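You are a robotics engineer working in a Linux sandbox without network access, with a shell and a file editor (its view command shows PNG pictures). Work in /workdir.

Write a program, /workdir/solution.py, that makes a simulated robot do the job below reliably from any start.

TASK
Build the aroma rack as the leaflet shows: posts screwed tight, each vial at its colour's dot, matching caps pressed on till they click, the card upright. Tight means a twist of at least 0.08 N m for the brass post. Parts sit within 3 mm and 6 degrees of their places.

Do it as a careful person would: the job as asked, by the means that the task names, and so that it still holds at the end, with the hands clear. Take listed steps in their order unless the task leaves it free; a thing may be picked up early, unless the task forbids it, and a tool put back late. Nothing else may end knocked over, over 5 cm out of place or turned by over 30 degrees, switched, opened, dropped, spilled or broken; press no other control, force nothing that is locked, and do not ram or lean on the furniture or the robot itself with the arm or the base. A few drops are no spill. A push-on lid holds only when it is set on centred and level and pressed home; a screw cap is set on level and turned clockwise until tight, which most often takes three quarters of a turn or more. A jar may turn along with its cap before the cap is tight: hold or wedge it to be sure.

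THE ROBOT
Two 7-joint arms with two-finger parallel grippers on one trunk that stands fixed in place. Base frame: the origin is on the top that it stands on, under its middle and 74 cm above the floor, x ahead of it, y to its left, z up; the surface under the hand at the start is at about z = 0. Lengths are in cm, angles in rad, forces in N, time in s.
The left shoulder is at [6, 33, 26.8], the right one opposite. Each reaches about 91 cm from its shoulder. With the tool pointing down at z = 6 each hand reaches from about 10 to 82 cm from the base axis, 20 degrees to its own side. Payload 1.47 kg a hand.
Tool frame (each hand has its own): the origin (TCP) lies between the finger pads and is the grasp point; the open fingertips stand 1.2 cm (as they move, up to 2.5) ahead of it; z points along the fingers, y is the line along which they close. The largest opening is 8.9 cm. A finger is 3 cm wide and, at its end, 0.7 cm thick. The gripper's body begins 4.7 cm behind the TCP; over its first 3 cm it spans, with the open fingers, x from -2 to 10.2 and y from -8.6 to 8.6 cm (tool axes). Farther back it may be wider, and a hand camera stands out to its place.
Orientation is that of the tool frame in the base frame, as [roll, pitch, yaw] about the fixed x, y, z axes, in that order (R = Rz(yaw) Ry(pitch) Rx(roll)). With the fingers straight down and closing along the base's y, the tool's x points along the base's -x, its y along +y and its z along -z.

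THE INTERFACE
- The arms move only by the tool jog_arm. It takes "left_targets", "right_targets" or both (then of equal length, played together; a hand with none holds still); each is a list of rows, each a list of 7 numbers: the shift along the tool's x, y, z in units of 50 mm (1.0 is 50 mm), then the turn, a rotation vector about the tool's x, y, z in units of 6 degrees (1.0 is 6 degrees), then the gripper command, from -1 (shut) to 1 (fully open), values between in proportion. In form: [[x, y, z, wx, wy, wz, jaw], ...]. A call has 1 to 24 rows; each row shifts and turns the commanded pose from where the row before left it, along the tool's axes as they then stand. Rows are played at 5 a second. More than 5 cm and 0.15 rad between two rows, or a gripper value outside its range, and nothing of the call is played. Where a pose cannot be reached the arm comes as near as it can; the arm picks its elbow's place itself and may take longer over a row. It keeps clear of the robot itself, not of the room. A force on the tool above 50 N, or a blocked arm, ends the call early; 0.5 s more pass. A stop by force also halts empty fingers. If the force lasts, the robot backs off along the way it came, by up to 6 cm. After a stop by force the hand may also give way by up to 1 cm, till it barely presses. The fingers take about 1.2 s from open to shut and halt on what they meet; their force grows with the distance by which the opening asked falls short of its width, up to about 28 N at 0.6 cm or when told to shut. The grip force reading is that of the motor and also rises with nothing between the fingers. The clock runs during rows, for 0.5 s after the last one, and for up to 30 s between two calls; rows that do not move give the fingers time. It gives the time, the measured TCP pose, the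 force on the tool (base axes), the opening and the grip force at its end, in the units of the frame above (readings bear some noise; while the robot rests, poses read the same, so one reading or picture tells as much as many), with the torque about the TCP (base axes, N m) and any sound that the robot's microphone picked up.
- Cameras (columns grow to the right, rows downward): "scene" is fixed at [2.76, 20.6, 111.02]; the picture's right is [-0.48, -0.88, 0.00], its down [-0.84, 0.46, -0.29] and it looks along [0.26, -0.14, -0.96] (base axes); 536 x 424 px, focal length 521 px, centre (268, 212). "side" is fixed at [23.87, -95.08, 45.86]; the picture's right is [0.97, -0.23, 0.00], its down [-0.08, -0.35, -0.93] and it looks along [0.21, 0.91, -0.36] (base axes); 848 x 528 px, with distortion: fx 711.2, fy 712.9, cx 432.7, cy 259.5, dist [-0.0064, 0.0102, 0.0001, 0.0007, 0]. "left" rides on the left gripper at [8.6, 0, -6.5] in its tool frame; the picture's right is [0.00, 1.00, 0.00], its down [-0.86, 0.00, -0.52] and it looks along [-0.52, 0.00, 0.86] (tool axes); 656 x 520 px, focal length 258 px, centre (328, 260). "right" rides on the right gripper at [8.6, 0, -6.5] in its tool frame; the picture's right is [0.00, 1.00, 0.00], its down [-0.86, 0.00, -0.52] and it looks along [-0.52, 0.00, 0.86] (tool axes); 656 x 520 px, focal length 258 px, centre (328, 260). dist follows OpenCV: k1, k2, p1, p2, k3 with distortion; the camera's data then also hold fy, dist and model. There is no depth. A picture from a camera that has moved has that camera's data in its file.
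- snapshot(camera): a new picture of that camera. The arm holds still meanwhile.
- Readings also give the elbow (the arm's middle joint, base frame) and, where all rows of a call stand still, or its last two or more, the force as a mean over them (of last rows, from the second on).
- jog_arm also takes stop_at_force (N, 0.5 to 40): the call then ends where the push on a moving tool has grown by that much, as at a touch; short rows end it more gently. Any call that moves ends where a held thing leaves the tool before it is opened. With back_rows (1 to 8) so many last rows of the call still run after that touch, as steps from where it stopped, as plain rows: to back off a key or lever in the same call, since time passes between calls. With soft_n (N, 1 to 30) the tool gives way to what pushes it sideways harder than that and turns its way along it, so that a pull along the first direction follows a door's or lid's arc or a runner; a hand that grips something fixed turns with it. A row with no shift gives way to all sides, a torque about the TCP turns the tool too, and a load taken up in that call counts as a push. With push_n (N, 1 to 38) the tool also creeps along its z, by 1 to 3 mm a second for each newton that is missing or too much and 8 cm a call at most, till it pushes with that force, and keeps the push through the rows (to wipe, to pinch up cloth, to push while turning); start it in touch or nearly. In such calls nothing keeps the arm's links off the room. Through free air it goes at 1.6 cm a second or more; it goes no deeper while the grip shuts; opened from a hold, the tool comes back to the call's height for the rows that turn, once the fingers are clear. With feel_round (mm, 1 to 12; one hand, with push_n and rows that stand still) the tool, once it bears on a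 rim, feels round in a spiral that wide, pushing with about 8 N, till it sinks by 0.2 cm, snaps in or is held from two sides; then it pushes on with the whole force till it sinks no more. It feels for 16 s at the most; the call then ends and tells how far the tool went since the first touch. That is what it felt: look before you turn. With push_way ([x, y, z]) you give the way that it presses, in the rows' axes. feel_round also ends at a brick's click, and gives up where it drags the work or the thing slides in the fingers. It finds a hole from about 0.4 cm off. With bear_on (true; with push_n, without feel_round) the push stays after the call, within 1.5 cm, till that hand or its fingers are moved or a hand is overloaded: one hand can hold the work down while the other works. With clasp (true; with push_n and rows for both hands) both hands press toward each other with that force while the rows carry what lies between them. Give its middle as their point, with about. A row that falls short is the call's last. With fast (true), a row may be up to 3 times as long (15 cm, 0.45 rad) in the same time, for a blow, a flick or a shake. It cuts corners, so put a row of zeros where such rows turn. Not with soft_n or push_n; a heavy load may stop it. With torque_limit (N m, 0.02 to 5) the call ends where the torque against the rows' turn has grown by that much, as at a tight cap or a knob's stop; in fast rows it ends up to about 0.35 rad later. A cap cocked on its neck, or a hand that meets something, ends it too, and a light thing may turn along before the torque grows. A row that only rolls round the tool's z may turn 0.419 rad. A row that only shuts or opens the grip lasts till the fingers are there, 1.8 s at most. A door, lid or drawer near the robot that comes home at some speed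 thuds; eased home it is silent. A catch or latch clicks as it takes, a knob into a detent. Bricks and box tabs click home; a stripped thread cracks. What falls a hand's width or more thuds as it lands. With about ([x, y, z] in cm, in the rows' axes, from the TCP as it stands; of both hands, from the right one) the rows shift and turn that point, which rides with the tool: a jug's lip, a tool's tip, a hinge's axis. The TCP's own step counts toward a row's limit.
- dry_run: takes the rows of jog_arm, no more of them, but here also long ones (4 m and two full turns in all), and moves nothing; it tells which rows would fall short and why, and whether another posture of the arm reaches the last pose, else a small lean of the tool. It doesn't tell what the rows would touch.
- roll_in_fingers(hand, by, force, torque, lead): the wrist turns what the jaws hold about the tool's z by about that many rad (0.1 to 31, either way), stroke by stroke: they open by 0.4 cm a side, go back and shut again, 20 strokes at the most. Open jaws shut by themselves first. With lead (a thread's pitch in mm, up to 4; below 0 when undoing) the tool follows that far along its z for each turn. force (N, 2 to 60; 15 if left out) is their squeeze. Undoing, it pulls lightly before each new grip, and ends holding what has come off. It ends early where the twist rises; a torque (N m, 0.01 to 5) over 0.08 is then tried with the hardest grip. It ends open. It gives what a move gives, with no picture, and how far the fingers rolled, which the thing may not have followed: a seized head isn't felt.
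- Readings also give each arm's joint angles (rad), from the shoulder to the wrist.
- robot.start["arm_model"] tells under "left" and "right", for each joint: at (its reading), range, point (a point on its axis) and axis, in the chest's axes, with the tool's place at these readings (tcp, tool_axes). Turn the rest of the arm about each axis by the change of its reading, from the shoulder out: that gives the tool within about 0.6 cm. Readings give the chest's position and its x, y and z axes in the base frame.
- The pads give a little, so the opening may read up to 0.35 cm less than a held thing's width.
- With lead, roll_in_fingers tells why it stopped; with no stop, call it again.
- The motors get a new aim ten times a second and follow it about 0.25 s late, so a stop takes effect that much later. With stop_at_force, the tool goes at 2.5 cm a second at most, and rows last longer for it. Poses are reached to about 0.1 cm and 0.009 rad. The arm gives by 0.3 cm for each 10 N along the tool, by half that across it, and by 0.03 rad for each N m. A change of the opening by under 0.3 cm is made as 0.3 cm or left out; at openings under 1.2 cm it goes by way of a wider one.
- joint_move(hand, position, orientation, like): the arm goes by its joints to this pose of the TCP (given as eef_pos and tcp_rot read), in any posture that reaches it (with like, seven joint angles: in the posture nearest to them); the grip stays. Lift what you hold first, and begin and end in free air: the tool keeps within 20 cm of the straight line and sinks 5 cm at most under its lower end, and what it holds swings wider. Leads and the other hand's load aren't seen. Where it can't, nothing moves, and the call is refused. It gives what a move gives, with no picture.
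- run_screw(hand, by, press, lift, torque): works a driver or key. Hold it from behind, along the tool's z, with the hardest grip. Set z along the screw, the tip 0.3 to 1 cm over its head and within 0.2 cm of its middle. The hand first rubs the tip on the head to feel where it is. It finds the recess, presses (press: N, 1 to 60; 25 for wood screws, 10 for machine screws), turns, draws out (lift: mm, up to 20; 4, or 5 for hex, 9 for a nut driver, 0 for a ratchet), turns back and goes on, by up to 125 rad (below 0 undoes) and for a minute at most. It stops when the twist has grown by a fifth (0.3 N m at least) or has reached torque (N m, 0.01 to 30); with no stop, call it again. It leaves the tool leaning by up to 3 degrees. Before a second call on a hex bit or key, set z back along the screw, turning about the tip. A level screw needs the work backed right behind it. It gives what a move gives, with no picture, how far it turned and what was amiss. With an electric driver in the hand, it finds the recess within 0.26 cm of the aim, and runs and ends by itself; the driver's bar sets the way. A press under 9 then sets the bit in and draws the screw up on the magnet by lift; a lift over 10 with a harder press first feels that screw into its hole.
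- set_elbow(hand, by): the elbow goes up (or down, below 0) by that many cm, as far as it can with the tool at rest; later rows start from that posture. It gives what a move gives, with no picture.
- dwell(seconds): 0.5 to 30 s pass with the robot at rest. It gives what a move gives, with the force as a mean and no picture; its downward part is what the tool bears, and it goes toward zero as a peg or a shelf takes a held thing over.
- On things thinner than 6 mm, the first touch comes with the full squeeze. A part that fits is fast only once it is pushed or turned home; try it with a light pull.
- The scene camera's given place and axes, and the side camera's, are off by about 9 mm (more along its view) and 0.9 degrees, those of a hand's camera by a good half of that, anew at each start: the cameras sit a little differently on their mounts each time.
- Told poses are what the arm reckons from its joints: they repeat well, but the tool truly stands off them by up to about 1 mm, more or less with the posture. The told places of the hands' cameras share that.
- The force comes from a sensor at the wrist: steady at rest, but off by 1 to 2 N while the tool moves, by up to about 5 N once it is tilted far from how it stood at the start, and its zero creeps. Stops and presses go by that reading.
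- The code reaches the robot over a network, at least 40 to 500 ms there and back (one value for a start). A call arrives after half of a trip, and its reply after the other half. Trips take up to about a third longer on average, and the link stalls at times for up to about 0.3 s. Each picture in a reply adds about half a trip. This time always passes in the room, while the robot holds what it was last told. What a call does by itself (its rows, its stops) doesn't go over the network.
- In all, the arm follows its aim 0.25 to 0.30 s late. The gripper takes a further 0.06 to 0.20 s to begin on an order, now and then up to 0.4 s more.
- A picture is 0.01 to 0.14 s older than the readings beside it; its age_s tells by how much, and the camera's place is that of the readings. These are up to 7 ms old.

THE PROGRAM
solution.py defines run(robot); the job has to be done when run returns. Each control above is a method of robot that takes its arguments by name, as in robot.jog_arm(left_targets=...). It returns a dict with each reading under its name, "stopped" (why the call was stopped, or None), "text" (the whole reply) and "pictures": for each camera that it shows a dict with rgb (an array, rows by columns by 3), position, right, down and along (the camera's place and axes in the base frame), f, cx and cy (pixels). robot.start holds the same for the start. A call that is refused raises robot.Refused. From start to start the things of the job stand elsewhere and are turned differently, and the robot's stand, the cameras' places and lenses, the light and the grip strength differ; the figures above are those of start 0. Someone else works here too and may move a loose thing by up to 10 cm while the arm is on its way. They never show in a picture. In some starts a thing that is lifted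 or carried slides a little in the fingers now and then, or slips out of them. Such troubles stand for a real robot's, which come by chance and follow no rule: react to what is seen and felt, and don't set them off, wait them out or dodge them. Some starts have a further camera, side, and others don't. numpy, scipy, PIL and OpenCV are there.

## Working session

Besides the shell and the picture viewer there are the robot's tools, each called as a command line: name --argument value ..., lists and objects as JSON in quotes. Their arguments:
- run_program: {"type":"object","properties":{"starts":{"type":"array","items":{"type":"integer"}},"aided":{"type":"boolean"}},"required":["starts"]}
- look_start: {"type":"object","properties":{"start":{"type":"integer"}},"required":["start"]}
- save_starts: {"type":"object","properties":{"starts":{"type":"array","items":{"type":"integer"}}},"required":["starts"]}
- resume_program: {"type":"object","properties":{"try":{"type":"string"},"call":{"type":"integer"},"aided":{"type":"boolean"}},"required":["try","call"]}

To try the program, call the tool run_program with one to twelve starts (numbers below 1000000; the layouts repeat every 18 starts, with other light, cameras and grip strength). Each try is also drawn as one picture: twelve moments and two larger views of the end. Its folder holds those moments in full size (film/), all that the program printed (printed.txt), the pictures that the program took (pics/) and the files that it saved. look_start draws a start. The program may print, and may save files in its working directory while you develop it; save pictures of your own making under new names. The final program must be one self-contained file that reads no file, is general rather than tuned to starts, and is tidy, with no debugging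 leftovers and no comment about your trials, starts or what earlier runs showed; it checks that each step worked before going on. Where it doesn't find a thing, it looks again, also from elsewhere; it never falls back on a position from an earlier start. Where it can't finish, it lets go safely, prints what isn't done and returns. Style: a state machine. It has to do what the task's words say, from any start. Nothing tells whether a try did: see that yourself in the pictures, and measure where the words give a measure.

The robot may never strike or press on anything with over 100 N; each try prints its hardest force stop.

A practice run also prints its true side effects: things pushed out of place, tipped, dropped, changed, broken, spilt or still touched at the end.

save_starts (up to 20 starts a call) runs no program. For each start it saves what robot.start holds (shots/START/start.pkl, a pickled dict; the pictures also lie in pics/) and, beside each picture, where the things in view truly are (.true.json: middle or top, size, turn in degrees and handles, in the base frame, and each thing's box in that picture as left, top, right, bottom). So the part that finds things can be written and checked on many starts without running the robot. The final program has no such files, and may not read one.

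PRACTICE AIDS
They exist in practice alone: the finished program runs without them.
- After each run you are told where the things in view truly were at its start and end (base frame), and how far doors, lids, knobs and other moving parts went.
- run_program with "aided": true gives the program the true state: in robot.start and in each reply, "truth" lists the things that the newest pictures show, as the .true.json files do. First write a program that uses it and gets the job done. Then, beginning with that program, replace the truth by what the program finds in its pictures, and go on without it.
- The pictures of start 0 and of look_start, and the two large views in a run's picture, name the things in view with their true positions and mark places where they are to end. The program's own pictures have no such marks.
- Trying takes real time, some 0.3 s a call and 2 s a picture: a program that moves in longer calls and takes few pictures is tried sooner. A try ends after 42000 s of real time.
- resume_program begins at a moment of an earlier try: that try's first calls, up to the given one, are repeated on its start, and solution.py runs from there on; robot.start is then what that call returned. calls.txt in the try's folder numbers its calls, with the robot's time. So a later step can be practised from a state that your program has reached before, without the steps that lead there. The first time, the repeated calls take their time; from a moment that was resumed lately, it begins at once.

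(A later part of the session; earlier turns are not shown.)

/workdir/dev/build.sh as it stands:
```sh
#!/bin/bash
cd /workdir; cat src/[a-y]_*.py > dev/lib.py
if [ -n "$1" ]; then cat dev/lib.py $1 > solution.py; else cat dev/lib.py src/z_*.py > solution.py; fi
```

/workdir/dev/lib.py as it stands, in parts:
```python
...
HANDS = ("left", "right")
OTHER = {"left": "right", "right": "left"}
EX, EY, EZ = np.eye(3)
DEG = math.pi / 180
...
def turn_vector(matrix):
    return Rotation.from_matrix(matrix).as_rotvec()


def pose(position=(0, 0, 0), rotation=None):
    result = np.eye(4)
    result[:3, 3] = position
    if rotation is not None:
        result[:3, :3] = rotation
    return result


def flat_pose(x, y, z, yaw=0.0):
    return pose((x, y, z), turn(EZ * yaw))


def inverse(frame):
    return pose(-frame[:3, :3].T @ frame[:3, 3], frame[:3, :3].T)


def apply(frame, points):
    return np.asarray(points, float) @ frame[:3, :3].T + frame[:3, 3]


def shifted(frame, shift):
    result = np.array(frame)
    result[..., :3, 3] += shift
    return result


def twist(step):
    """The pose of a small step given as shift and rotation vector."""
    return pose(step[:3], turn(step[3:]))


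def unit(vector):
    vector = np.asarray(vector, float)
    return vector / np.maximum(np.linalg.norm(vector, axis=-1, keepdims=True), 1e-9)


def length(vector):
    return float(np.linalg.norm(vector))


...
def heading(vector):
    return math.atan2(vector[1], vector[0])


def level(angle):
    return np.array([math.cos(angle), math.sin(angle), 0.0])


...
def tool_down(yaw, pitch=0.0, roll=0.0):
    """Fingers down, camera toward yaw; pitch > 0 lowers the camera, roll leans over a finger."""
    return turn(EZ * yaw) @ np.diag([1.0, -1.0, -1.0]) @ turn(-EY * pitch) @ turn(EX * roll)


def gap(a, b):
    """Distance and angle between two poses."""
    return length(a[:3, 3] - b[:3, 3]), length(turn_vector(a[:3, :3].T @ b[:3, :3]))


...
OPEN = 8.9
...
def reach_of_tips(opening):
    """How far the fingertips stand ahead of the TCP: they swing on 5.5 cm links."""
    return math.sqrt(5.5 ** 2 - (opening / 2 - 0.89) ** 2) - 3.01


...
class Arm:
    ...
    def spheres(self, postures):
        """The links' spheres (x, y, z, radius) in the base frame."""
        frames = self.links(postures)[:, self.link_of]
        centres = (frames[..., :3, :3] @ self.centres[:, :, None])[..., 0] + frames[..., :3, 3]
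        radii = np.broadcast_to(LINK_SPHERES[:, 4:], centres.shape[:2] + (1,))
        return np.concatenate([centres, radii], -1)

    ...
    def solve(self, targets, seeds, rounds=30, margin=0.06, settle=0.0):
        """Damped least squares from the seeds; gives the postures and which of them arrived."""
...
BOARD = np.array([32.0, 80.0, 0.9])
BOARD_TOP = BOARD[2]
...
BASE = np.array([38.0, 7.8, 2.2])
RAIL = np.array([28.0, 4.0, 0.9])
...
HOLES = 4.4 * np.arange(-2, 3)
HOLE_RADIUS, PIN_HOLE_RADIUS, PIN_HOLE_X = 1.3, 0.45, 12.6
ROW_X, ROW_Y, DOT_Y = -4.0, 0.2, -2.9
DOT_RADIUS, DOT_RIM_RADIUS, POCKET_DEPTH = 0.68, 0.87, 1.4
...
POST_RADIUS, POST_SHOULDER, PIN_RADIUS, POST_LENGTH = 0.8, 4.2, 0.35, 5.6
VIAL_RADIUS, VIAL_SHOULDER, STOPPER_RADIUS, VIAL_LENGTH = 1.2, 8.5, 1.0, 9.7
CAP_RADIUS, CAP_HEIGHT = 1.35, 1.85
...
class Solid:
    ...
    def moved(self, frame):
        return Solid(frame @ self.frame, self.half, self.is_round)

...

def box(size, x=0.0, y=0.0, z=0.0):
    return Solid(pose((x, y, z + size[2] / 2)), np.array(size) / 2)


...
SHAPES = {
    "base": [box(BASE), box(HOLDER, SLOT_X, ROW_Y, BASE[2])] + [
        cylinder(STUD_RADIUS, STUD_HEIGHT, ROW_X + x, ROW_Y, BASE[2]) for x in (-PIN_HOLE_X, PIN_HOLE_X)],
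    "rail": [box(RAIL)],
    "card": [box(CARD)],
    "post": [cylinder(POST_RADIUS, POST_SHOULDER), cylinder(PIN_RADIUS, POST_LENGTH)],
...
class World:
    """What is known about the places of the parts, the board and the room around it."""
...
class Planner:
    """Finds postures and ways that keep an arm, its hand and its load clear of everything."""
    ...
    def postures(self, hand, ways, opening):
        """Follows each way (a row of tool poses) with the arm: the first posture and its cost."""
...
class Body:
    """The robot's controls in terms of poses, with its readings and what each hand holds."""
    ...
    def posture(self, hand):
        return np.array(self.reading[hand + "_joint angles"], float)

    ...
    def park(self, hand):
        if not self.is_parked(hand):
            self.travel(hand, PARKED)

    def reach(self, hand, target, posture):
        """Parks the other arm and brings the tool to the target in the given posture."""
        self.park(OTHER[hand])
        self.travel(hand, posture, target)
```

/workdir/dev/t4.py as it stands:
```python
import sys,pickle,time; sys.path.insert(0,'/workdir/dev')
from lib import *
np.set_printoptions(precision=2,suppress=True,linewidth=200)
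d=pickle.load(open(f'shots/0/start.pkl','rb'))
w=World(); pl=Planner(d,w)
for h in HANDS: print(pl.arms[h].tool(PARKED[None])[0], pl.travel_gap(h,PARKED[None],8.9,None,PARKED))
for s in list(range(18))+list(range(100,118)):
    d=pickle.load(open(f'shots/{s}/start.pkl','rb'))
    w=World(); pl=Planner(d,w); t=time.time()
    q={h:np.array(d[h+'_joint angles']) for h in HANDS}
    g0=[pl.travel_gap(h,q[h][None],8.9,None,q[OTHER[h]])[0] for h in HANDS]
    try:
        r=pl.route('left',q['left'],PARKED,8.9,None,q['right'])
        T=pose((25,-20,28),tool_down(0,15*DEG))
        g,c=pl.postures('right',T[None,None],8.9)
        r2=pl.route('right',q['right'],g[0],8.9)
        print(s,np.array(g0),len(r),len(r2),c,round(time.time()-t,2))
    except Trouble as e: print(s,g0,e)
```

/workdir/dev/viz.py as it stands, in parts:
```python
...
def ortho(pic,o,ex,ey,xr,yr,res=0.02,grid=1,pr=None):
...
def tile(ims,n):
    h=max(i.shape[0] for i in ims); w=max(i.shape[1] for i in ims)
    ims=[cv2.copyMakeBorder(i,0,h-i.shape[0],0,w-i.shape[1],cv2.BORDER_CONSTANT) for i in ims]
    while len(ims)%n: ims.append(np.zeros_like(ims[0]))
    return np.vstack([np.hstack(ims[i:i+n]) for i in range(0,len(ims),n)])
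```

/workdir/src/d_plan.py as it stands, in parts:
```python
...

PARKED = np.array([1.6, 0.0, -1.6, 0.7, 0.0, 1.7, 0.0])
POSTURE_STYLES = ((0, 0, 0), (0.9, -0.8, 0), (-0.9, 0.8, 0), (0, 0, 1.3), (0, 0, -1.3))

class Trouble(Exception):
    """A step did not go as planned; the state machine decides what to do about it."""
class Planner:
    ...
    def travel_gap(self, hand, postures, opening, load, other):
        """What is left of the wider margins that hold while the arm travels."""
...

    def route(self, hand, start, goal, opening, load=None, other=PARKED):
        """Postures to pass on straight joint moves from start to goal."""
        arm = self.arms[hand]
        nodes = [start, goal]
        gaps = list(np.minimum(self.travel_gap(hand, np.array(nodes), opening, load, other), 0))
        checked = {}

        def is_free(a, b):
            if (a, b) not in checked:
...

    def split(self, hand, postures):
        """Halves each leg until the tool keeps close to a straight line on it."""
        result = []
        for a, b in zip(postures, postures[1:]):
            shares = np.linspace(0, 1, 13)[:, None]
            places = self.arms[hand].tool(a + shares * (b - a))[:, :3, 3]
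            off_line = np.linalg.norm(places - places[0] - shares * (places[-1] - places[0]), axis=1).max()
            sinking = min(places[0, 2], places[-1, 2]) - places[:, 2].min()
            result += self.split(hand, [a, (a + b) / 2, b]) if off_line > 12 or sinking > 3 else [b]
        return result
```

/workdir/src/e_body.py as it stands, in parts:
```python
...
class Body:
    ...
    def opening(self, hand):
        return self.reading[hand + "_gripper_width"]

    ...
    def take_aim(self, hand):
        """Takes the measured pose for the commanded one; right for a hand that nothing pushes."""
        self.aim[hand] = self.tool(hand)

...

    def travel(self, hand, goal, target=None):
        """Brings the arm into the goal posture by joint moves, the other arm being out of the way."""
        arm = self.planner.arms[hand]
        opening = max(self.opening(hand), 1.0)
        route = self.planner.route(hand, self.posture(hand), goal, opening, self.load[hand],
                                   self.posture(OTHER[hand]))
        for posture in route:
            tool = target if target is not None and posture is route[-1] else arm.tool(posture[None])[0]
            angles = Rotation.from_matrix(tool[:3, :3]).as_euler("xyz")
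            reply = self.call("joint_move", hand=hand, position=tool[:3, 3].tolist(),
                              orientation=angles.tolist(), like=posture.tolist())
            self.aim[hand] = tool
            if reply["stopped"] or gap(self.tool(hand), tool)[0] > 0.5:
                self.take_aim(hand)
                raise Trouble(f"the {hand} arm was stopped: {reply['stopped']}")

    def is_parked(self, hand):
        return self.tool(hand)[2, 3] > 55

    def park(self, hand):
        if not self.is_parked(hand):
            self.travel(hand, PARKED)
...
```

View /workdir/runs/008_start115/film.png

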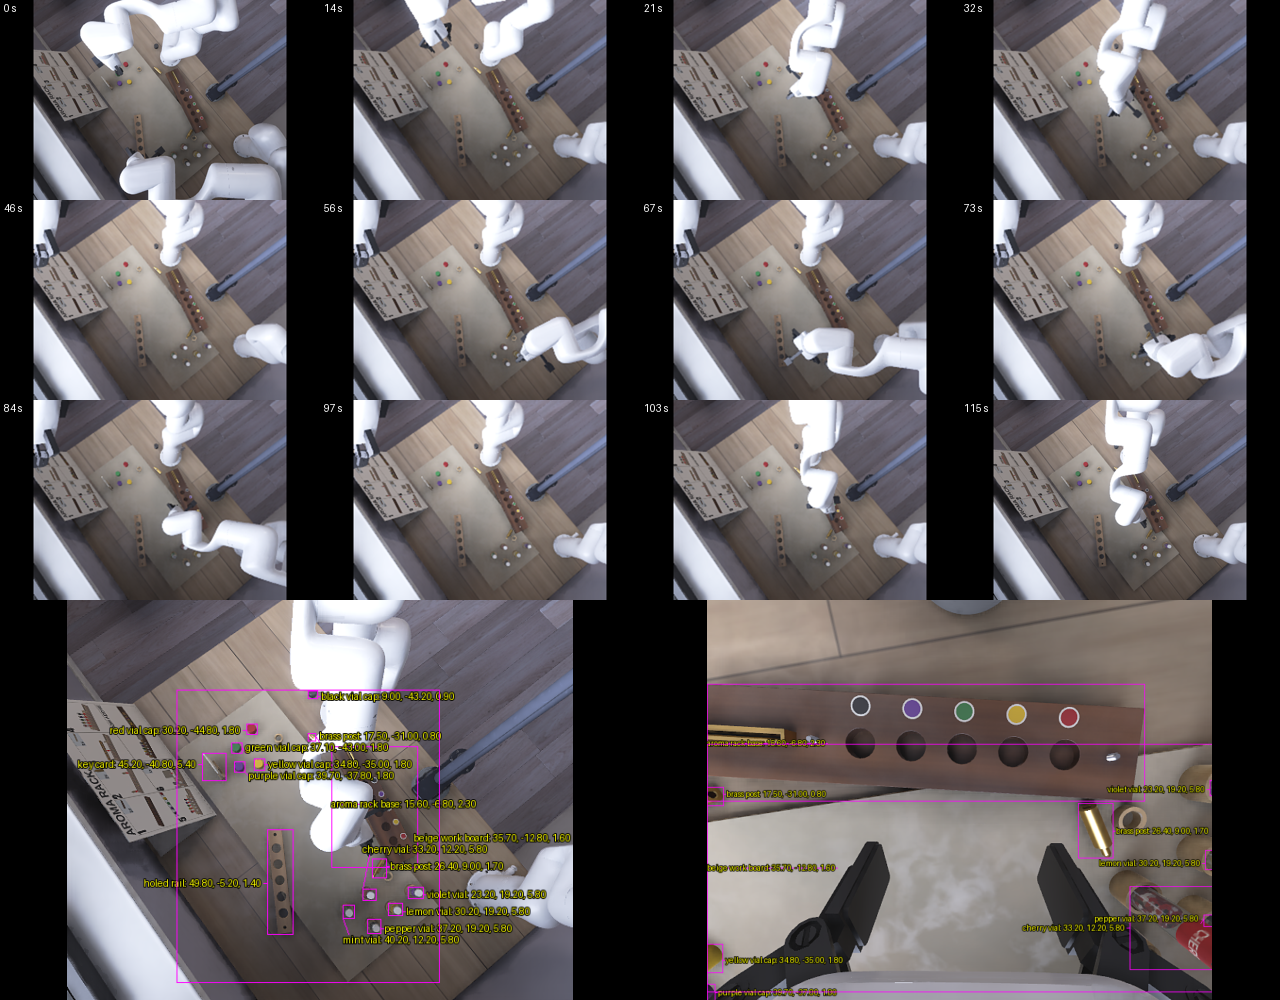

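```bash
cd /workdir && cat > dev/p4.py <<'EOF'

np.set_printoptions(precision=2, suppress=True, linewidth=200)
def run(robot):
    world = World(); planner = Planner(robot.start, world); body = Body(robot, planner)
    old = body.call
    def call(control, **a):
        q0 = body.posture(a['hand']) if control == 'joint_move' else None
        r = old(control, **a)
        if control == 'joint_move':
            h = a['hand']; arm = planner.arms[h]
            line = q0 + np.linspace(0, 1, 30)[:, None] * (np.array(a['like']) - q0)
            s = arm.spheres(np.vstack([line, body.posture(h)]))
            y = (s[:, :, 1] + s[:, :, 3])
            print(h, 'like', np.array(a['like']), 'got', body.posture(h), r['stopped'], 'maxy plan', y[:-1].max().round(1), 'now', y[-1].max().round(1), s[-1, y[-1].argmax()])
        return r
    body.call = call
    y = 2.2
    for t in robot.start['truth']:
        if t['name'] == 'key card': world.board = flat_pose(t['centre'][0] - 9.5, t['centre'][1] + 28, 0)
    body.park('left'); body.park('right')
    tools = np.array([pose((32, 36 - dy, 24), tool_down(0, -15 * DEG)) for dy in (0, 4, 8, 12)])
    q, c = planner.postures('left', tools[:, None], OPEN)
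    c += 0.1 * np.arange(4); k = int(np.argmin(c)); print(c)
    try: body.reach('left', tools[k], q[k])
    except Trouble as e: print(e)
    import pickle
    pickle.dump([robot.snapshot(camera=c)['pictures'][c] for c in robot.start['pictures']], open('s.pkl', 'wb'))
EOF
dev/build.sh dev/p4.py
```

```text
(no output)
```

run_program --starts '[115,5]' --aided true

```text
start 115: the program ran to its end; ended at 13 s after 8 calls; force stops 0; side effects: none; picture: runs/009_start115/film.png
truly, at the start (base frame, cm): aroma rack base middle [15.6, -6.8, 2.3], turned -102.0 degrees; holed rail middle [49.8, -5.2, 1.4], turned -121.0 degrees; cherry vial middle [33.2, 12.2, 5.8], turned -90.0 degrees; lemon vial middle [30.2, 19.2, 5.8], turned -90.0 degrees; mint vial middle [40.2, 12.2, 5.8], turned -90.0 degrees; violet vial middle [23.2, 19.2, 5.8], turned -90.0 degrees; pepper vial middle [37.2, 19.2, 5.8], turned -90.0 degrees; key card middle [45.2, -40.8, 5.4], turned -90.0 degrees; brass post middle [26.4, 9.0, 1.7], turned -71.0 degrees; brass post middle [17.5, -31.0, 0.8], turned -81.0 degrees; red vial cap middle [30.2, -44.8, 1.8], turned -90.0 degrees; yellow vial cap middle [34.8, -35.0, 1.8], turned 51.0 degrees; green vial cap middle [37.1, -43.0, 1.8], turned 73.0 degrees; purple vial cap middle [39.7, -37.8, 1.8], turned -90.0 degrees; black vial cap middle [9.0, -43.2, 0.9], turned 92.0 degrees; aroma rack leaflet middle [62.7, -51.8, 13.3], turned -90.0 degrees
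truly, at the end (base frame, cm): aroma rack base middle [15.6, -6.8, 2.3], turned -102.0 degrees; holed rail middle [49.8, -5.2, 1.4], turned -121.0 degrees; cherry vial middle [33.2, 12.2, 5.8], turned -90.0 degrees; lemon vial middle [30.2, 19.2, 5.8], turned -90.0 degrees; mint vial middle [40.2, 12.2, 5.8], turned -90.0 degrees; violet vial middle [23.2, 19.2, 5.8], turned -90.0 degrees; pepper vial middle [37.2, 19.2, 5.8], turned -90.0 degrees; key card middle [45.2, -40.8, 5.4], turned -90.0 degrees; brass post middle [26.4, 9.0, 1.7], turned -71.0 degrees; brass post middle [17.5, -31.0, 0.8], turned -81.0 degrees; red vial cap middle [30.2, -44.8, 1.8], turned -90.0 degrees; yellow vial cap middle [34.8, -35.0, 1.8], turned 51.0 degrees; green vial cap middle [37.1, -43.0, 1.8], turned 73.0 degrees; purple vial cap middle [39.7, -37.8, 1.8], turned -90.0 degrees; black vial cap middle [9.0, -43.2, 0.9], turned 92.0 degrees
left like [ 1.6  0.  -1.6  0.7  0.   1.7  0. ] got [ 0.96 -0.   -0.96  0.7  -0.    1.7   0.01] None maxy plan 46.8 now 46.8 [11.24 42.03 56.09  4.8 ]
right like [ 1.6  0.  -1.6  0.7  0.   1.7  0. ] got [ 1.29 -0.   -1.29  0.7  -0.01  1.7   0.  ] None maxy plan -15.6 now -25.2 [ -2.94 -30.45  26.3    5.2 ]
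[0.81 0.3  0.4  0.51]
left like [-0.5  0.   0.5  1.1  0.   1.6 -0.4] got [ 0.92 -0.01 -0.92  1.1  -0.01  1.6  -0.39] None maxy plan 46.9 now 46.9 [11.2  42.08 56.09  4.8 ]
left like [-0.5  -1.15  0.42  2.82  0.49  1.21 -0.4 ] got [ 0.69 -0.19 -0.69  1.41  0.07  1.53 -0.39] stopped (left hand): the arm was blocked (forearm on something outside); the commanded pose is now the measured one maxy plan 52.8 now 50.8 [37.48 46.59 72.41  4.2 ]
the left arm was stopped: stopped (left hand): the arm was blocked (forearm on something outside); the commanded pose is now the measured one

start 5: the program ran to its end; ended at 13 s after 8 calls; force stops 0; side effects: none; picture: runs/009_start5/film.png
truly, at the start (base frame, cm): aroma rack base middle [20.4, -7.8, 2.6], turned -90.0 degrees; holed rail middle [41.1, 2.6, 1.4], turned 139.0 degrees; cherry vial middle [28.2, 17.2, 5.8], turned -90.0 degrees; lemon vial middle [25.2, 24.2, 5.8], turned -90.0 degrees; mint vial middle [35.2, 17.2, 5.8], turned -90.0 degrees; violet vial middle [18.2, 24.2, 5.8], turned -90.0 degrees; pepper vial middle [32.2, 24.2, 5.8], turned -90.0 degrees; key card middle [40.2, -35.8, 5.4], turned -90.0 degrees; brass post middle [10.9, 14.3, 0.8], turned 102.0 degrees; brass post middle [21.2, -35.9, 1.7], turned -32.0 degrees; red vial cap middle [25.3, -44.1, 1.8], turned -147.0 degrees; yellow vial cap middle [27.4, -34.1, 1.8], turned 100.0 degrees; green vial cap middle [36.4, -39.8, 1.8], turned -91.0 degrees; purple vial cap middle [36.5, -34.6, 1.8], turned 64.0 degrees; black vial cap middle [18.2, -39.8, 1.8], turned -90.0 degrees; beige work board middle [30.7, -7.8, 1.6], turned -90.0 degrees
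truly, at the end (base frame, cm): aroma rack base middle [20.4, -7.8, 2.6], turned -90.0 degrees; holed rail middle [41.1, 2.6, 1.4], turned 139.0 degrees; cherry vial middle [28.2, 17.2, 5.8], turned -90.0 degrees; lemon vial middle [25.2, 24.2, 5.8], turned -90.0 degrees; mint vial middle [35.2, 17.2, 5.8], turned -90.0 degrees; violet vial middle [18.2, 24.2, 5.8], turned -90.0 degrees; pepper vial middle [32.2, 24.2, 5.8], turned -90.0 degrees; key card middle [40.2, -35.8, 5.4], turned -90.0 degrees; brass post middle [10.9, 14.3, 0.8], turned 102.0 degrees; brass post middle [21.2, -35.9, 1.7], turned -32.0 degrees; red vial cap middle [25.3, -44.1, 1.8], turned -147.0 degrees; yellow vial cap middle [27.4, -34.1, 1.8], turned 100.0 degrees; green vial cap middle [36.4, -39.8, 1.8], turned -91.0 degrees; purple vial cap middle [36.5, -34.6, 1.8], turned 64.0 degrees; black vial cap middle [18.2, -39.8, 1.8], turned -90.0 degrees
left like [ 1.6  0.  -1.6  0.7  0.   1.7  0. ] got [ 1.4  -0.02 -1.36  0.7  -0.03  1.7   0.01] None maxy plan 46.8 now 47.1 [11.49 42.26 55.98  4.8 ]
right like [ 1.6  0.  -1.6  0.7  0.   1.7  0. ] got [ 1.46 -0.02 -1.41  0.7  -0.04  1.7   0.02] None maxy plan -24.5 now -26.7 [ -3.23 -31.94  26.3    5.2 ]
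[0.01 0.1  0.81 0.51]
left like [-0.14  0.    0.14  1.1   0.    1.6  -0.16] got [ 1.33 -0.02 -1.3   1.11 -0.03  1.59 -0.14] None maxy plan 47.0 now 47.2 [11.36 42.39 55.97  4.8 ]
left like [-0.14 -1.04 -0.    2.84  0.04  1.08 -0.16] got [ 0.67 -0.37 -0.75  1.78  0.05  1.4  -0.18] stopped (left hand): the arm was blocked; the commanded pose is now the measured one maxy plan 57.0 now 56.6 [35.79 52.43 62.54  4.2 ]
the left arm was stopped: stopped (left hand): the arm was blocked; the commanded pose is now the measured one
```

```bash
cd /workdir && python - <<'EOF'
p='src/d_plan.py'; s=open(p).read()
s=s.replace("PARKED = np.array([1.6, 0.0, -1.6, 0.7, 0.0, 1.7, 0.0])","PARKED = np.array([1.6, 0.2, -1.7, 0.7, 0.0, 1.7, 0.0])")
old=s[s.index('    def route(self'):s.index('    def split(self')]
new='''    def is_free(self, hand, a, b, *state):
        """Whether a straight joint move keeps the margins, or loses no more of them than its ends."""
        shares = np.linspace(0, 1, 3 + int(np.abs(b - a).max() / 0.04))
        line = a + shares[:, None] * (b - a)
        rough = self.travel_gap(hand, np.vstack([a, b, line[3::6]]), *state)
        needed = max(min(*rough[:2], 0) - 0.3, -2.4)
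        return rough.min() > needed and self.travel_gap(hand, line, *state).min() > needed

    def route(self, hand, start, goal, *state):
        """Postures to pass on straight joint moves from start to goal."""
        arm, nodes, checked = self.arms[hand], [start, goal], {}

        def is_free(leg):
            if leg not in checked:
                checked[leg] = self.is_free(hand, nodes[leg[0]], nodes[leg[1]], *state)
            return checked[leg]

        def span(a, b):
            return np.abs((nodes[a] - nodes[b]) * (1, 1, 1, 1, 0.7, 0.7, 0.4)).max() + 0.5

        if is_free((0, 1)):
            return self.split(hand, nodes)
        ends = np.array(nodes)
        least = min(self.travel_gap(hand, ends, *state).min(), 0)
        for attempt in range(6):
            if attempt == 0:
                tools = np.array([shifted(tool, shift) for tool in arm.tool(ends) for shift in (
                    6 * EZ, 14 * EZ, 12 * EZ + 10 * EX, 10 * unit(tool[:3, 3] - arm.foot) + 5 * EZ)])
                extra = arm.solve(tools, np.repeat(ends, 4, 0), 10, 0.15)[0]
            else:
                extra = start + self.random.random((16, 1)) * (goal - start)
                extra += self.random.normal(0, 0.1 + 0.15 * attempt, extra.shape)
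                extra[::2, 2] = 0.5 - extra[::2, 0]
                extra = np.clip(extra, arm.low + 0.2, arm.high - 0.2)
            good = self.travel_gap(hand, extra, *state) > max(least, -2.0 if attempt == 0 else -0.6) - 0.05
            nodes += list(extra[good & (np.abs(extra[:, [1, 5]]).min(1) > SINGULAR)])
            vias = [via for count in (1, 2) for via in itertools.permutations(range(2, len(nodes)), count)]
            for chain in sorted([(0, *via, 1) for via in vias], key=lambda c: sum(map(span, c, c[1:]))):
                legs = sorted(zip(chain, chain[1:]), key=min)
                if all(checked.get(leg, True) for leg in legs) and all(map(is_free, legs)):
                    return self.split(hand, [nodes[index] for index in chain])
        raise Trouble(f"the {hand} arm has no free way")

'''
s=s.replace(old,new)
s=s.replace("POSTURE_STYLES =","SINGULAR = 0.15\nPOSTURE_STYLES =")
s=s.replace('''            result += self.split(hand, [a, (a + b) / 2, b]) if off_line > 12 or sinking > 3 else [b]
''','''            middles = a + shares[[6, 5, 7, 4, 8]] * (b - a)
            middle = middles[np.argmax(np.minimum(np.abs(middles[:, 1]), SINGULAR))]
            result += self.split(hand, [a, middle, b]) if off_line > 16 or sinking > 3.5 else [b]
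''')
open(p,'w').write(s)
p='src/e_body.py'; s=open(p).read()
old=s[s.index('    def travel(self'):s.index('    def is_parked')]
new='''    def travel(self, hand, goal, target=None):
        """Brings the arm into the goal posture by joint moves, each checked from where it starts."""
        planner, route = self.planner, []
        state = max(self.opening(hand), 1.0), self.load[hand], self.posture(OTHER[hand])
        for _ in range(12):
            if not route or not planner.is_free(hand, self.posture(hand), route[0], *state):
                route = planner.route(hand, self.posture(hand), goal, *state)
            posture = route.pop(0)
            tool = planner.arms[hand].tool(posture[None])[0] if route or target is None else target
            angles = Rotation.from_matrix(tool[:3, :3]).as_euler("xyz")
            reply = self.call("joint_move", hand=hand, position=tool[:3, 3].tolist(),
                              orientation=angles.tolist(), like=posture.tolist())
            self.aim[hand] = tool
            if reply["stopped"] or gap(self.tool(hand), tool)[0] > 0.5:
                self.take_aim(hand)
                raise Trouble(f"the {hand} arm was stopped: {reply['stopped']}")
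            if not route:
                return
        raise Trouble(f"the {hand} arm does not get into its posture")

'''
s=s.replace(old,new)
open(p,'w').write(s)
s=open('dev/t4.py').read()
s=s.replace("r2=pl.route('right',q['right'],g[0],8.9)","""r2=pl.route('right',q['right'],g[0],8.9,None,PARKED)
        T=pose((32,32,24),tool_down(0,-15*DEG)); g,c=pl.postures('left',T[None,None],8.9)
        r3=pl.route('left',PARKED,g[0],8.9,None,PARKED) if np.isfinite(c[0]) else []""").replace("len(r2),c","len(r2),len(r3),c")
open('dev/t4.py','w').write(s)
EOF
dev/build.sh dev/p4.py; python dev/t4.py | awk '{printf "%s | ", $0} END {print ""}'
```

```text
[[ 0.73  0.1   0.68 49.17] |  [-0.06 -0.98  0.21 27.83] |  [ 0.68 -0.2  -0.71 74.41] |  [ 0.    0.    0.    1.  ]] [0.5] | [[  0.73  -0.1    0.68  49.17] |  [  0.06  -0.98  -0.21 -27.82] |  [  0.68   0.2   -0.71  74.4 ] |  [  0.     0.     0.     1.  ]] [0.5] | 0 [0.1 0.5] 1 1 2 [0.] 0.07 | 1 [0.1 0.5] 1 1 2 [0.] 0.06 | 2 [0.1 0.5] 2 1 2 [0.] 0.07 | 3 [0.1 0.5] 1 1 2 [0.] 0.06 | 4 [0.1 0.5] 1 1 3 [0.73] 0.31 | 5 [0.5 0.5] 1 1 2 [0.2] 0.42 | 6 [0.21 0.5 ] 1 1 2 [0.2] 0.38 | 7 [0.5 0.5] 1 1 2 [0.2] 0.36 | 8 [0.1 0.5] 1 1 2 [0.] 0.04 | 9 [0.1 0.5] 1 1 2 [0.] 0.04 | 10 [0.1 0.5] 1 1 3 [0.] 0.19 | 11 [0.1 0.5] 1 1 2 [0.] 0.06 | 12 [0.1 0.5] 2 1 3 [0.86] 0.31 | 13 [0.1 0.5] 1 1 4 [0.] 0.21 | 14 [0.1 0.5] 1 1 2 [0.] 0.17 | 15 [0.1 0.5] 3 1 3 [0.2] 0.48 | 16 [0.1 0.5] 3 1 2 [0.] 0.13 | 17 [0.1 0.5] 1 1 2 [0.] 0.05 | 100 [0.1 0.5] 1 1 4 [0.] 0.2 | 101 [0.1 0.5] 1 1 2 [0.] 0.15 | 102 [0.5 0.5] 1 1 2 [0.2] 0.36 | 103 [0.1 0.5] 1 1 3 [0.] 0.2 | 104 [0.1 0.5] 1 1 2 [0.] 0.06 | 105 [0.5 0.5] 3 1 3 [0.2] 0.54 | 106 [0.1 0.5] 1 1 2 [0.] 0.05 | 107 [0.1 0.5] 1 1 2 [0.] 0.05 | 108 [0.1 0.5] 2 1 2 [0.] 0.32 | 109 [0.1 0.5] 1 1 2 [0.] 0.05 | 110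 [0.1 0.5] 1 1 2 [0.] 0.06 | 111 [0.1 0.5] 1 1 3 [0.] 0.2 | 112 [0.1 0.5] 1 1 3 [0.44] 0.3 | 113 [0.17 0.5 ] 1 1 2 [0.2] 0.38 | 114 [0.4 0.5] 1 1 2 [0.2] 0.39 | 115 [0.5 0.5] 2 1 2 [0.2] 0.39 | 116 [0.1 0.5] 1 1 2 [0.] 0.04 | 117 [-0.37  0.5 ] 2 1 2 [0.] 0.06 | 
```

```bash
cd /workdir && python - <<'EOF'
p='src/c_world.py'; s=open(p).read()
s=s.replace('''

def box(size,''','''
    def hides(self, points, eye, slack=0.04):
        """Which of the points lie behind the solid as seen from the eye."""
        start = (points - self.frame[:3, 3]) @ self.frame[:3, :3]
        way = (eye - self.frame[:3, 3]) @ self.frame[:3, :3] - start + 1e-9
        half = self.half - slack
        a, b = (-half - start) / way, (half - start) / way
        enter, leave = np.minimum(a, b), np.maximum(a, b)
        if self.is_round:
            square = (way[:, :2] ** 2).sum(1)
            nearest = -(start * way)[:, :2].sum(1) / square
            chord = (half[0] ** 2 - (start[:, :2] ** 2).sum(1)) / square + nearest ** 2
            chord = np.sign(chord) * np.sqrt(np.abs(chord))
            enter[:, 0], leave[:, 0] = nearest - chord, nearest + chord
        return np.maximum(enter.max(1), 0) < np.minimum(leave.min(1), 1)


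def box(size,''',1)
open(p,'w').write(s)
EOF
cat > src/f_see.py <<'EOF'


# ---------------------------------------------------------------------------------------------
# Pictures, and fitting the parts' outlines to their edges
# ---------------------------------------------------------------------------------------------

CHANNEL_WEIGHTS = np.array([1.0, 1.5, 1.5], np.float32)
CLEAR_EDGE = 2.0


def finger_solids(opening):
    """What the gripper hides of its own camera's picture, in the tool frame."""
    tip, pad = reach_of_tips(opening), opening / 2
    solids = [box((8.0, 30, 6), z=-10.5)]
    for side in (-1, 1):
        solids += [box((3.3, 0.95, 2.0), 0, side * (pad + 0.35), tip - 1.85),
                   box((3.5, 1.6, 4.0), 0, side * (pad + 0.65), tip - 5.3),
                   box((4.2, 6.5, 5.0), 0, side * (pad + 2.6), tip - 8.9)]
    return solids


class View:
    """A hand camera's picture; mounts holds what is known of how each camera sits off its place."""

    def __init__(self, picture, hand, tool, opening, mounts):
        axes = np.array([picture["right"], picture["down"], picture["along"]], float).T
        self.told = pose(picture["position"], Rotation.from_matrix(axes).as_matrix())
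        self.hand, self.tool, self.mounts = hand, tool, mounts
        self.focus = float(picture["f"])
        self.centre = np.array([picture["cx"], picture["cy"]], float) - 0.5
        self.rgb = cv2.GaussianBlur(np.asarray(picture["rgb"])[:, :, :3].astype(np.float32) / 255, (0, 0), 0.7)
        self.lab = cv2.cvtColor(self.rgb, cv2.COLOR_RGB2Lab) * CHANNEL_WEIGHTS
        self.size = np.array(self.rgb.shape[1::-1])
        self.fingers = [solid.moved(tool) for solid in finger_solids(opening)]

    @property
    def frame(self):
        return self.told @ self.mounts[self.hand]

    def project(self, points):
        local = apply(inverse(self.frame), points)
        return self.centre + self.focus * local[..., :2] / np.maximum(local[..., 2:], 0.1)

    def shows(self, points, solids=(), border=4):
        pixels, eye = self.project(points), self.frame[:3, 3]
        shown = ((pixels > border) & (pixels < self.size - 1 - border)).all(-1)
        for solid in (*solids, *self.fingers):
            if shown.any():
                shown[shown] = ~solid.hides(points[shown], eye)
        return shown

    @staticmethod
    def read(image, pixels):
        """The image's values at a two-dimensional array of pixels."""
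        return cv2.remap(image, pixels.astype(np.float32), None, cv2.INTER_LINEAR, borderMode=cv2.BORDER_REPLICATE)

    def edges(self, points, tangents, reach):
        """Looks across each stretch of outline: its normal, and the offset and strength of the edge."""
        pixels = self.project(points)
        along = unit(self.project(points + 0.01 * tangents) - pixels)
        across = along[:, ::-1] * (1, -1)
        steps = np.arange(-math.ceil(reach) - 2, math.ceil(reach) + 2.1, 0.5)
        line = pixels[:, None] + steps[:, None] * across[:, None]
        profile = sum(self.read(self.lab, line + shift * along[:, None]) for shift in (-1.2, 0, 1.2)) / 3
        slope = np.linalg.norm(profile[:, 4:] - profile[:, :-4], axis=-1) / 2
        before, middle, after = slope[:, :-2], slope[:, 1:-1], slope[:, 2:]
        offsets = steps[3:-3] + 0.25 * (after - before) / np.maximum(2 * middle - before - after, 1e-6)
        strength = middle ** 2 / (middle ** 2 + CLEAR_EDGE ** 2) * np.sqrt(middle / (slope.max(1)[:, None] + 1e-6))
        strength *= (middle >= before) & (middle > after)
        best = np.argmax(strength * np.exp(-(steps[3:-3] / reach) ** 2), 1)
        rows = np.arange(len(points))
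        return across, np.clip(offsets[rows, best], -reach - 1, reach + 1), strength[rows, best]


class Outline:
    """The edges of a shape, as points with tangents; those of round sides depend on the eye."""

    def __init__(self, solids, spacing):
        self.solids, self.spacing = solids, spacing
        self.points, self.tangents, self.sides = np.zeros((0, 3)), np.zeros((0, 3)), []

    def add(self, points, tangents):
        self.points = np.vstack([self.points, points])
        self.tangents = np.vstack([self.tangents, np.broadcast_to(tangents, np.shape(points))])
        return self

    def spread(self, start, end):
        count = max(1, round(length(end - start) / self.spacing))
        return start + (np.arange(count)[:, None] + 0.5) / count * (end - start)

    def line(self, start, end):
        start, end = np.array(start, float), np.array(end, float)
        return self.add(self.spread(start, end), unit(end - start))

    def rectangle(self, size, x, y, z):
        corners = np.array([(-1, -1, 0), (1, -1, 0), (1, 1, 0), (-1, 1, 0)]) * (size[0] / 2, size[1] / 2, 0)
        for start, end in zip(corners, np.roll(corners, 1, 0)):
            self.line(start + (x, y, z), end + (x, y, z))
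        return self

    def circles(self, radius, xs, y, z):
        count = max(10, round(2 * math.pi * radius / min(self.spacing, 0.4)))
        outward = np.array([level(angle) for angle in np.arange(count) * 2 * math.pi / count])
        for x in xs:
            self.add(radius * outward + (x, y, z), np.cross(EZ, outward))
        return self

    def drum(self, radius, low, high, ends=(0, 1)):
        self.sides.append((radius, self.spread(low * EZ, high * EZ)))
        for end in ends:
            self.circles(radius, [0], 0, (low, high)[end])
        return self

    def seen(self, frame, view, hiders=()):
        """The points and tangents, in the base frame, that the view shows of the shape."""
        points, tangents = [self.points], [self.tangents]
        eye = apply(inverse(frame), view.frame[:3, 3])
        for radius, axis in self.sides:
            if length(eye[:2]) > 1.5 * radius:
                for side in (-1, 1):
                    points.append(axis + radius * level(heading(eye) + side * math.acos(radius / length(eye[:2]))))
                    tangents.append(np.tile(EZ, (len(axis), 1)))
        points, tangents = apply(frame, np.vstack(points)), np.vstack(tangents) @ frame[:3, :3].T
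        shown = view.shows(points, [*hiders, *(solid.moved(frame) for solid in self.solids)])
        return points[shown], tangents[shown]


OUTLINES = {
    "board": Outline([], 1.0).rectangle(BOARD, 0, 0, BOARD_TOP),
    "base": Outline(SHAPES["base"], 0.8).rectangle(BASE, 0, 0, BASE[2])
    .circles(HOLE_RADIUS, ROW_X + HOLES, ROW_Y, BASE[2]).circles(DOT_RIM_RADIUS, ROW_X + HOLES, DOT_Y, BASE[2]),
    "rail": Outline(SHAPES["rail"], 0.6).rectangle(RAIL, 0, 0, RAIL[2]).circles(HOLE_RADIUS, HOLES, 0, RAIL[2])
    .circles(PIN_HOLE_RADIUS, (-PIN_HOLE_X, PIN_HOLE_X), 0, RAIL[2]),
    "post": Outline(SHAPES["post"], 0.2).drum(POST_RADIUS, 0, POST_SHOULDER)
    .drum(PIN_RADIUS, POST_SHOULDER, POST_LENGTH, [1]),
    "vial": Outline(SHAPES["vial"], 0.3).drum(VIAL_RADIUS, 0, VIAL_LENGTH),
    "cap": Outline(SHAPES["cap"], 0.2).drum(CAP_RADIUS, 0, CAP_HEIGHT)}


def fit(outline, frame, views, doubt, reaches=(6, 4, 3, 2, 1.5, 1.5), pivot=None, hiders=(), calibrate=None):
    """Moves an outline onto the edges in the views; gives its pose.

    doubt says how far the pose may be off along and about the axes of the pivot.  With calibrate,
    the doubt of the cameras' mounts, these are corrected as well.
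    """
    pivot = pose(frame[:3, 3]) if pivot is None else pivot
    mounts = views[0].mounts
    hands = sorted({view.hand for view in views}) if calibrate is not None else []
    prior = np.concatenate([doubt] + [calibrate] * len(hands)) ** -2.0
    total = np.concatenate([np.zeros(6)] + [[*mounts[h][:3, 3], *turn_vector(mounts[h][:3, :3])] for h in hands])
    in_pivot = inverse(pivot) @ frame
    for reach in reaches:
        normal, pull = np.diag(prior), -prior * total
        for view in views:
            points, tangents = outline.seen(frame, view, hiders)
            if len(points) < 4:
                continue
            across, offsets, strength = view.edges(points, tangents, reach)
            camera = view.frame
            local = apply(inverse(camera), points)
            slope = np.column_stack([across, -(across * local[:, :2]).sum(1) / local[:, 2]])
            slope *= view.focus / local[:, 2:]
            turned = slope @ camera[:3, :3].T @ pivot[:3, :3]
            rows = np.zeros((len(points), len(prior)))
            rows[:, :6] = np.hstack([turned, np.cross(apply(inverse(pivot), points) - total[:3], turned)])
            if hands:
                first = 6 + 6 * hands.index(view.hand)
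                rows[:, first:first + 6] = -np.hstack([slope, np.cross(local, slope)])
            weights = strength / (1 + (2 * offsets / reach) ** 2) / (0.6 * reach) ** 2
            normal += rows.T @ (weights[:, None] * rows)
            pull += rows.T @ (weights * offsets)
        total = total + np.linalg.solve(normal, pull)
        frame = pivot @ twist(total[:6]) @ in_pivot
        for index, hand in enumerate(hands, 1):
            mounts[hand] = twist(total[6 * index:6 * index + 6])
    return frame


def support(outline, frame, views, hiders=()):
    """How well edges bear out the outline, from 0 to 1, and in how many whole views' worth."""
    found, count = 0.0, 0
    for view in views:
        points, tangents = outline.seen(frame, view, hiders)
        if len(points) >= 4:
            _, offsets, strength = view.edges(points, tangents, 2.0)
            found += (strength * np.exp(-offsets ** 2 / 2)).sum()
            count += len(points)
    return found / max(count, 1), count / len(outline.points)
EOF
cat > dev/ds.py <<'EOF'
import sys,pickle,time; sys.path.insert(0,'/workdir/dev')
from lib import *
from viz import tile
np.set_printoptions(precision=2,suppress=True,linewidth=220)
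ALL=list(range(18))+[108,115]
def load(s):
    d=pickle.load(open(f'/workdir/data/{s}.pkl','rb')); mounts={h:np.eye(4) for h in HANDS}; views=[]
    for l in d['log']:
        p=dict(l['pic']); p['rgb']=cv2.imdecode(p['rgb'],1)
        v=View(p,l['cam'],l['tool'],l['opening'],mounts); v.tag=l['tag']; v.raw=p['rgb']; views.append(v)
    return views,d['truth'],d['start']
def get(truth,name): return [t for t in truth if name in t['name']]
def draw(v,items,scale=2,crop=None,hiders=()):
    im=cv2.resize(np.ascontiguousarray(v.raw[:,:,::-1]),None,fx=scale,fy=scale,interpolation=cv2.INTER_CUBIC)
    allp=[]
    for o,f in items:
        P,T=o.seen(f,v,hiders)
        for u in v.project(P):
            allp.append(u); cv2.circle(im,tuple(np.round(((u+0.5)*scale-0.5)*16).astype(int)),14,(0,255,0),-1,cv2.LINE_AA,4)
    if crop is not None:
        c=(v.project(np.array(crop[0],float))+0.5)*scale
        im=cv2.getRectSubPix(im,(crop[1],crop[1] if len(crop)<3 else crop[2]),tuple(map(float,np.round(c))))
    return im
def vortho(v,frame,xr,yr,res=0.02,grid=1):
    import viz
    return viz.ortho(v.raw,frame[:3,3],frame[:3,0],frame[:3,1],xr,yr,res,grid,pr=v.project)
EOF
cat > dev/t7.py <<'EOF'
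from ds import *
MD=np.array([0.4,0.4,0.4,0.01,0.01,0.01])
for s in map(int,sys.argv[1:]):
    views,truth,_=load(s); t=get(truth,'base')[0]
    F=flat_pose(*t['centre'][:2],t['foot_top_z'][0],t['yaw']*DEG); t0=time.time()
    F2=fit(OUTLINES['base'],F,views,np.array([1,1,0.3,0.02,0.02,0.1]),(16,12,10,8,6,4,3,2,2,1.5,1.5),calibrate=MD)
    m=views[0].mounts
    print(s,F2[:3,3]-F[:3,3],turn_vector(F2[:3,:3]@F[:3,:3].T)/DEG,[np.r_[m[h][:3,3],turn_vector(m[h][:3,:3])/DEG] for h in HANDS],round(time.time()-t0,1))
    print('   ',np.array([support(OUTLINES['base'],F2,[v])[0] for v in views]))
cv2.imwrite('v/a.png',tile([draw(v,[(OUTLINES['base'],F2)],1.5) for v in views[12:24:3]],2))
EOF
dev/build.sh dev/p4.py; python dev/t7.py 3 4 5 10 2
```

```text
3 [0.03 0.02 0.05] [-0.02  0.72 -0.08] [array([ 0.11,  0.19,  1.09,  0.19, -0.16,  0.29]), array([ 0.09, -0.2 ,  0.25,  0.11, -0.24,  0.26])] 0.4
    [0.75 0.   0.81 0.75 0.78 0.75 0.76 0.   0.78 0.74 0.79 0.76 0.64 0.71 0.74 0.74 0.71 0.69 0.74 0.73 0.73 0.75 0.71 0.7 ]
4 [-0.   -0.05  0.03] [-0.03  0.98 -0.22] [array([ 0.22, -0.06,  1.  , -0.33, -0.08, -0.02]), array([-0.26, -0.12, -0.4 ,  0.23,  0.43,  0.18])] 0.5
    [0.75 0.   0.73 0.73 0.75 0.69 0.7  0.   0.74 0.7  0.71 0.69 0.7  0.68 0.72 0.71 0.68 0.66 0.69 0.74 0.7  0.75 0.74 0.71]
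5 [ 0.   -0.04  0.06] [-0.02  0.98 -0.06] [array([0.16, 0.75, 0.49, 0.29, 0.11, 0.64]), array([ 0.24,  0.17, -0.67,  0.15,  0.41,  0.01])] 0.5
    [0.69 0.62 0.74 0.76 0.73 0.7  0.   0.75 0.73 0.74 0.75 0.72 0.69 0.71 0.74 0.7  0.69 0.66 0.7  0.7  0.73 0.77 0.67]
10 [ 0.07 -0.04  0.02] [0.01 0.4  0.05] [array([-0.21, -0.08,  1.37, -0.31, -0.28, -0.63]), array([-0.33, -0.02,  0.04,  0.53,  0.48,  0.18])] 0.5
    [0.79 0.   0.76 0.79 0.8  0.79 0.73 0.   0.68 0.74 0.76 0.74 0.68 0.59 0.74 0.67 0.58 0.62 0.68 0.64 0.72 0.66 0.67 0.67]
2 [ 0.07 -0.01  0.13] [ 0.    0.46 -0.18] [array([ 0.01, -0.07, -0.37, -0.26, -0.57, -0.46]), array([-0.21, -0.22, -0.82,  0.23,  0.02,  0.75])] 0.5
    [0.68 0.   0.73 0.63 0.73 0.66 0.65 0.   0.6  0.69 0.71 0.68 0.72 0.65 0.7  0.68 0.63 0.67 0.62 0.58 0.69 0.66 0.7  0.63]
```

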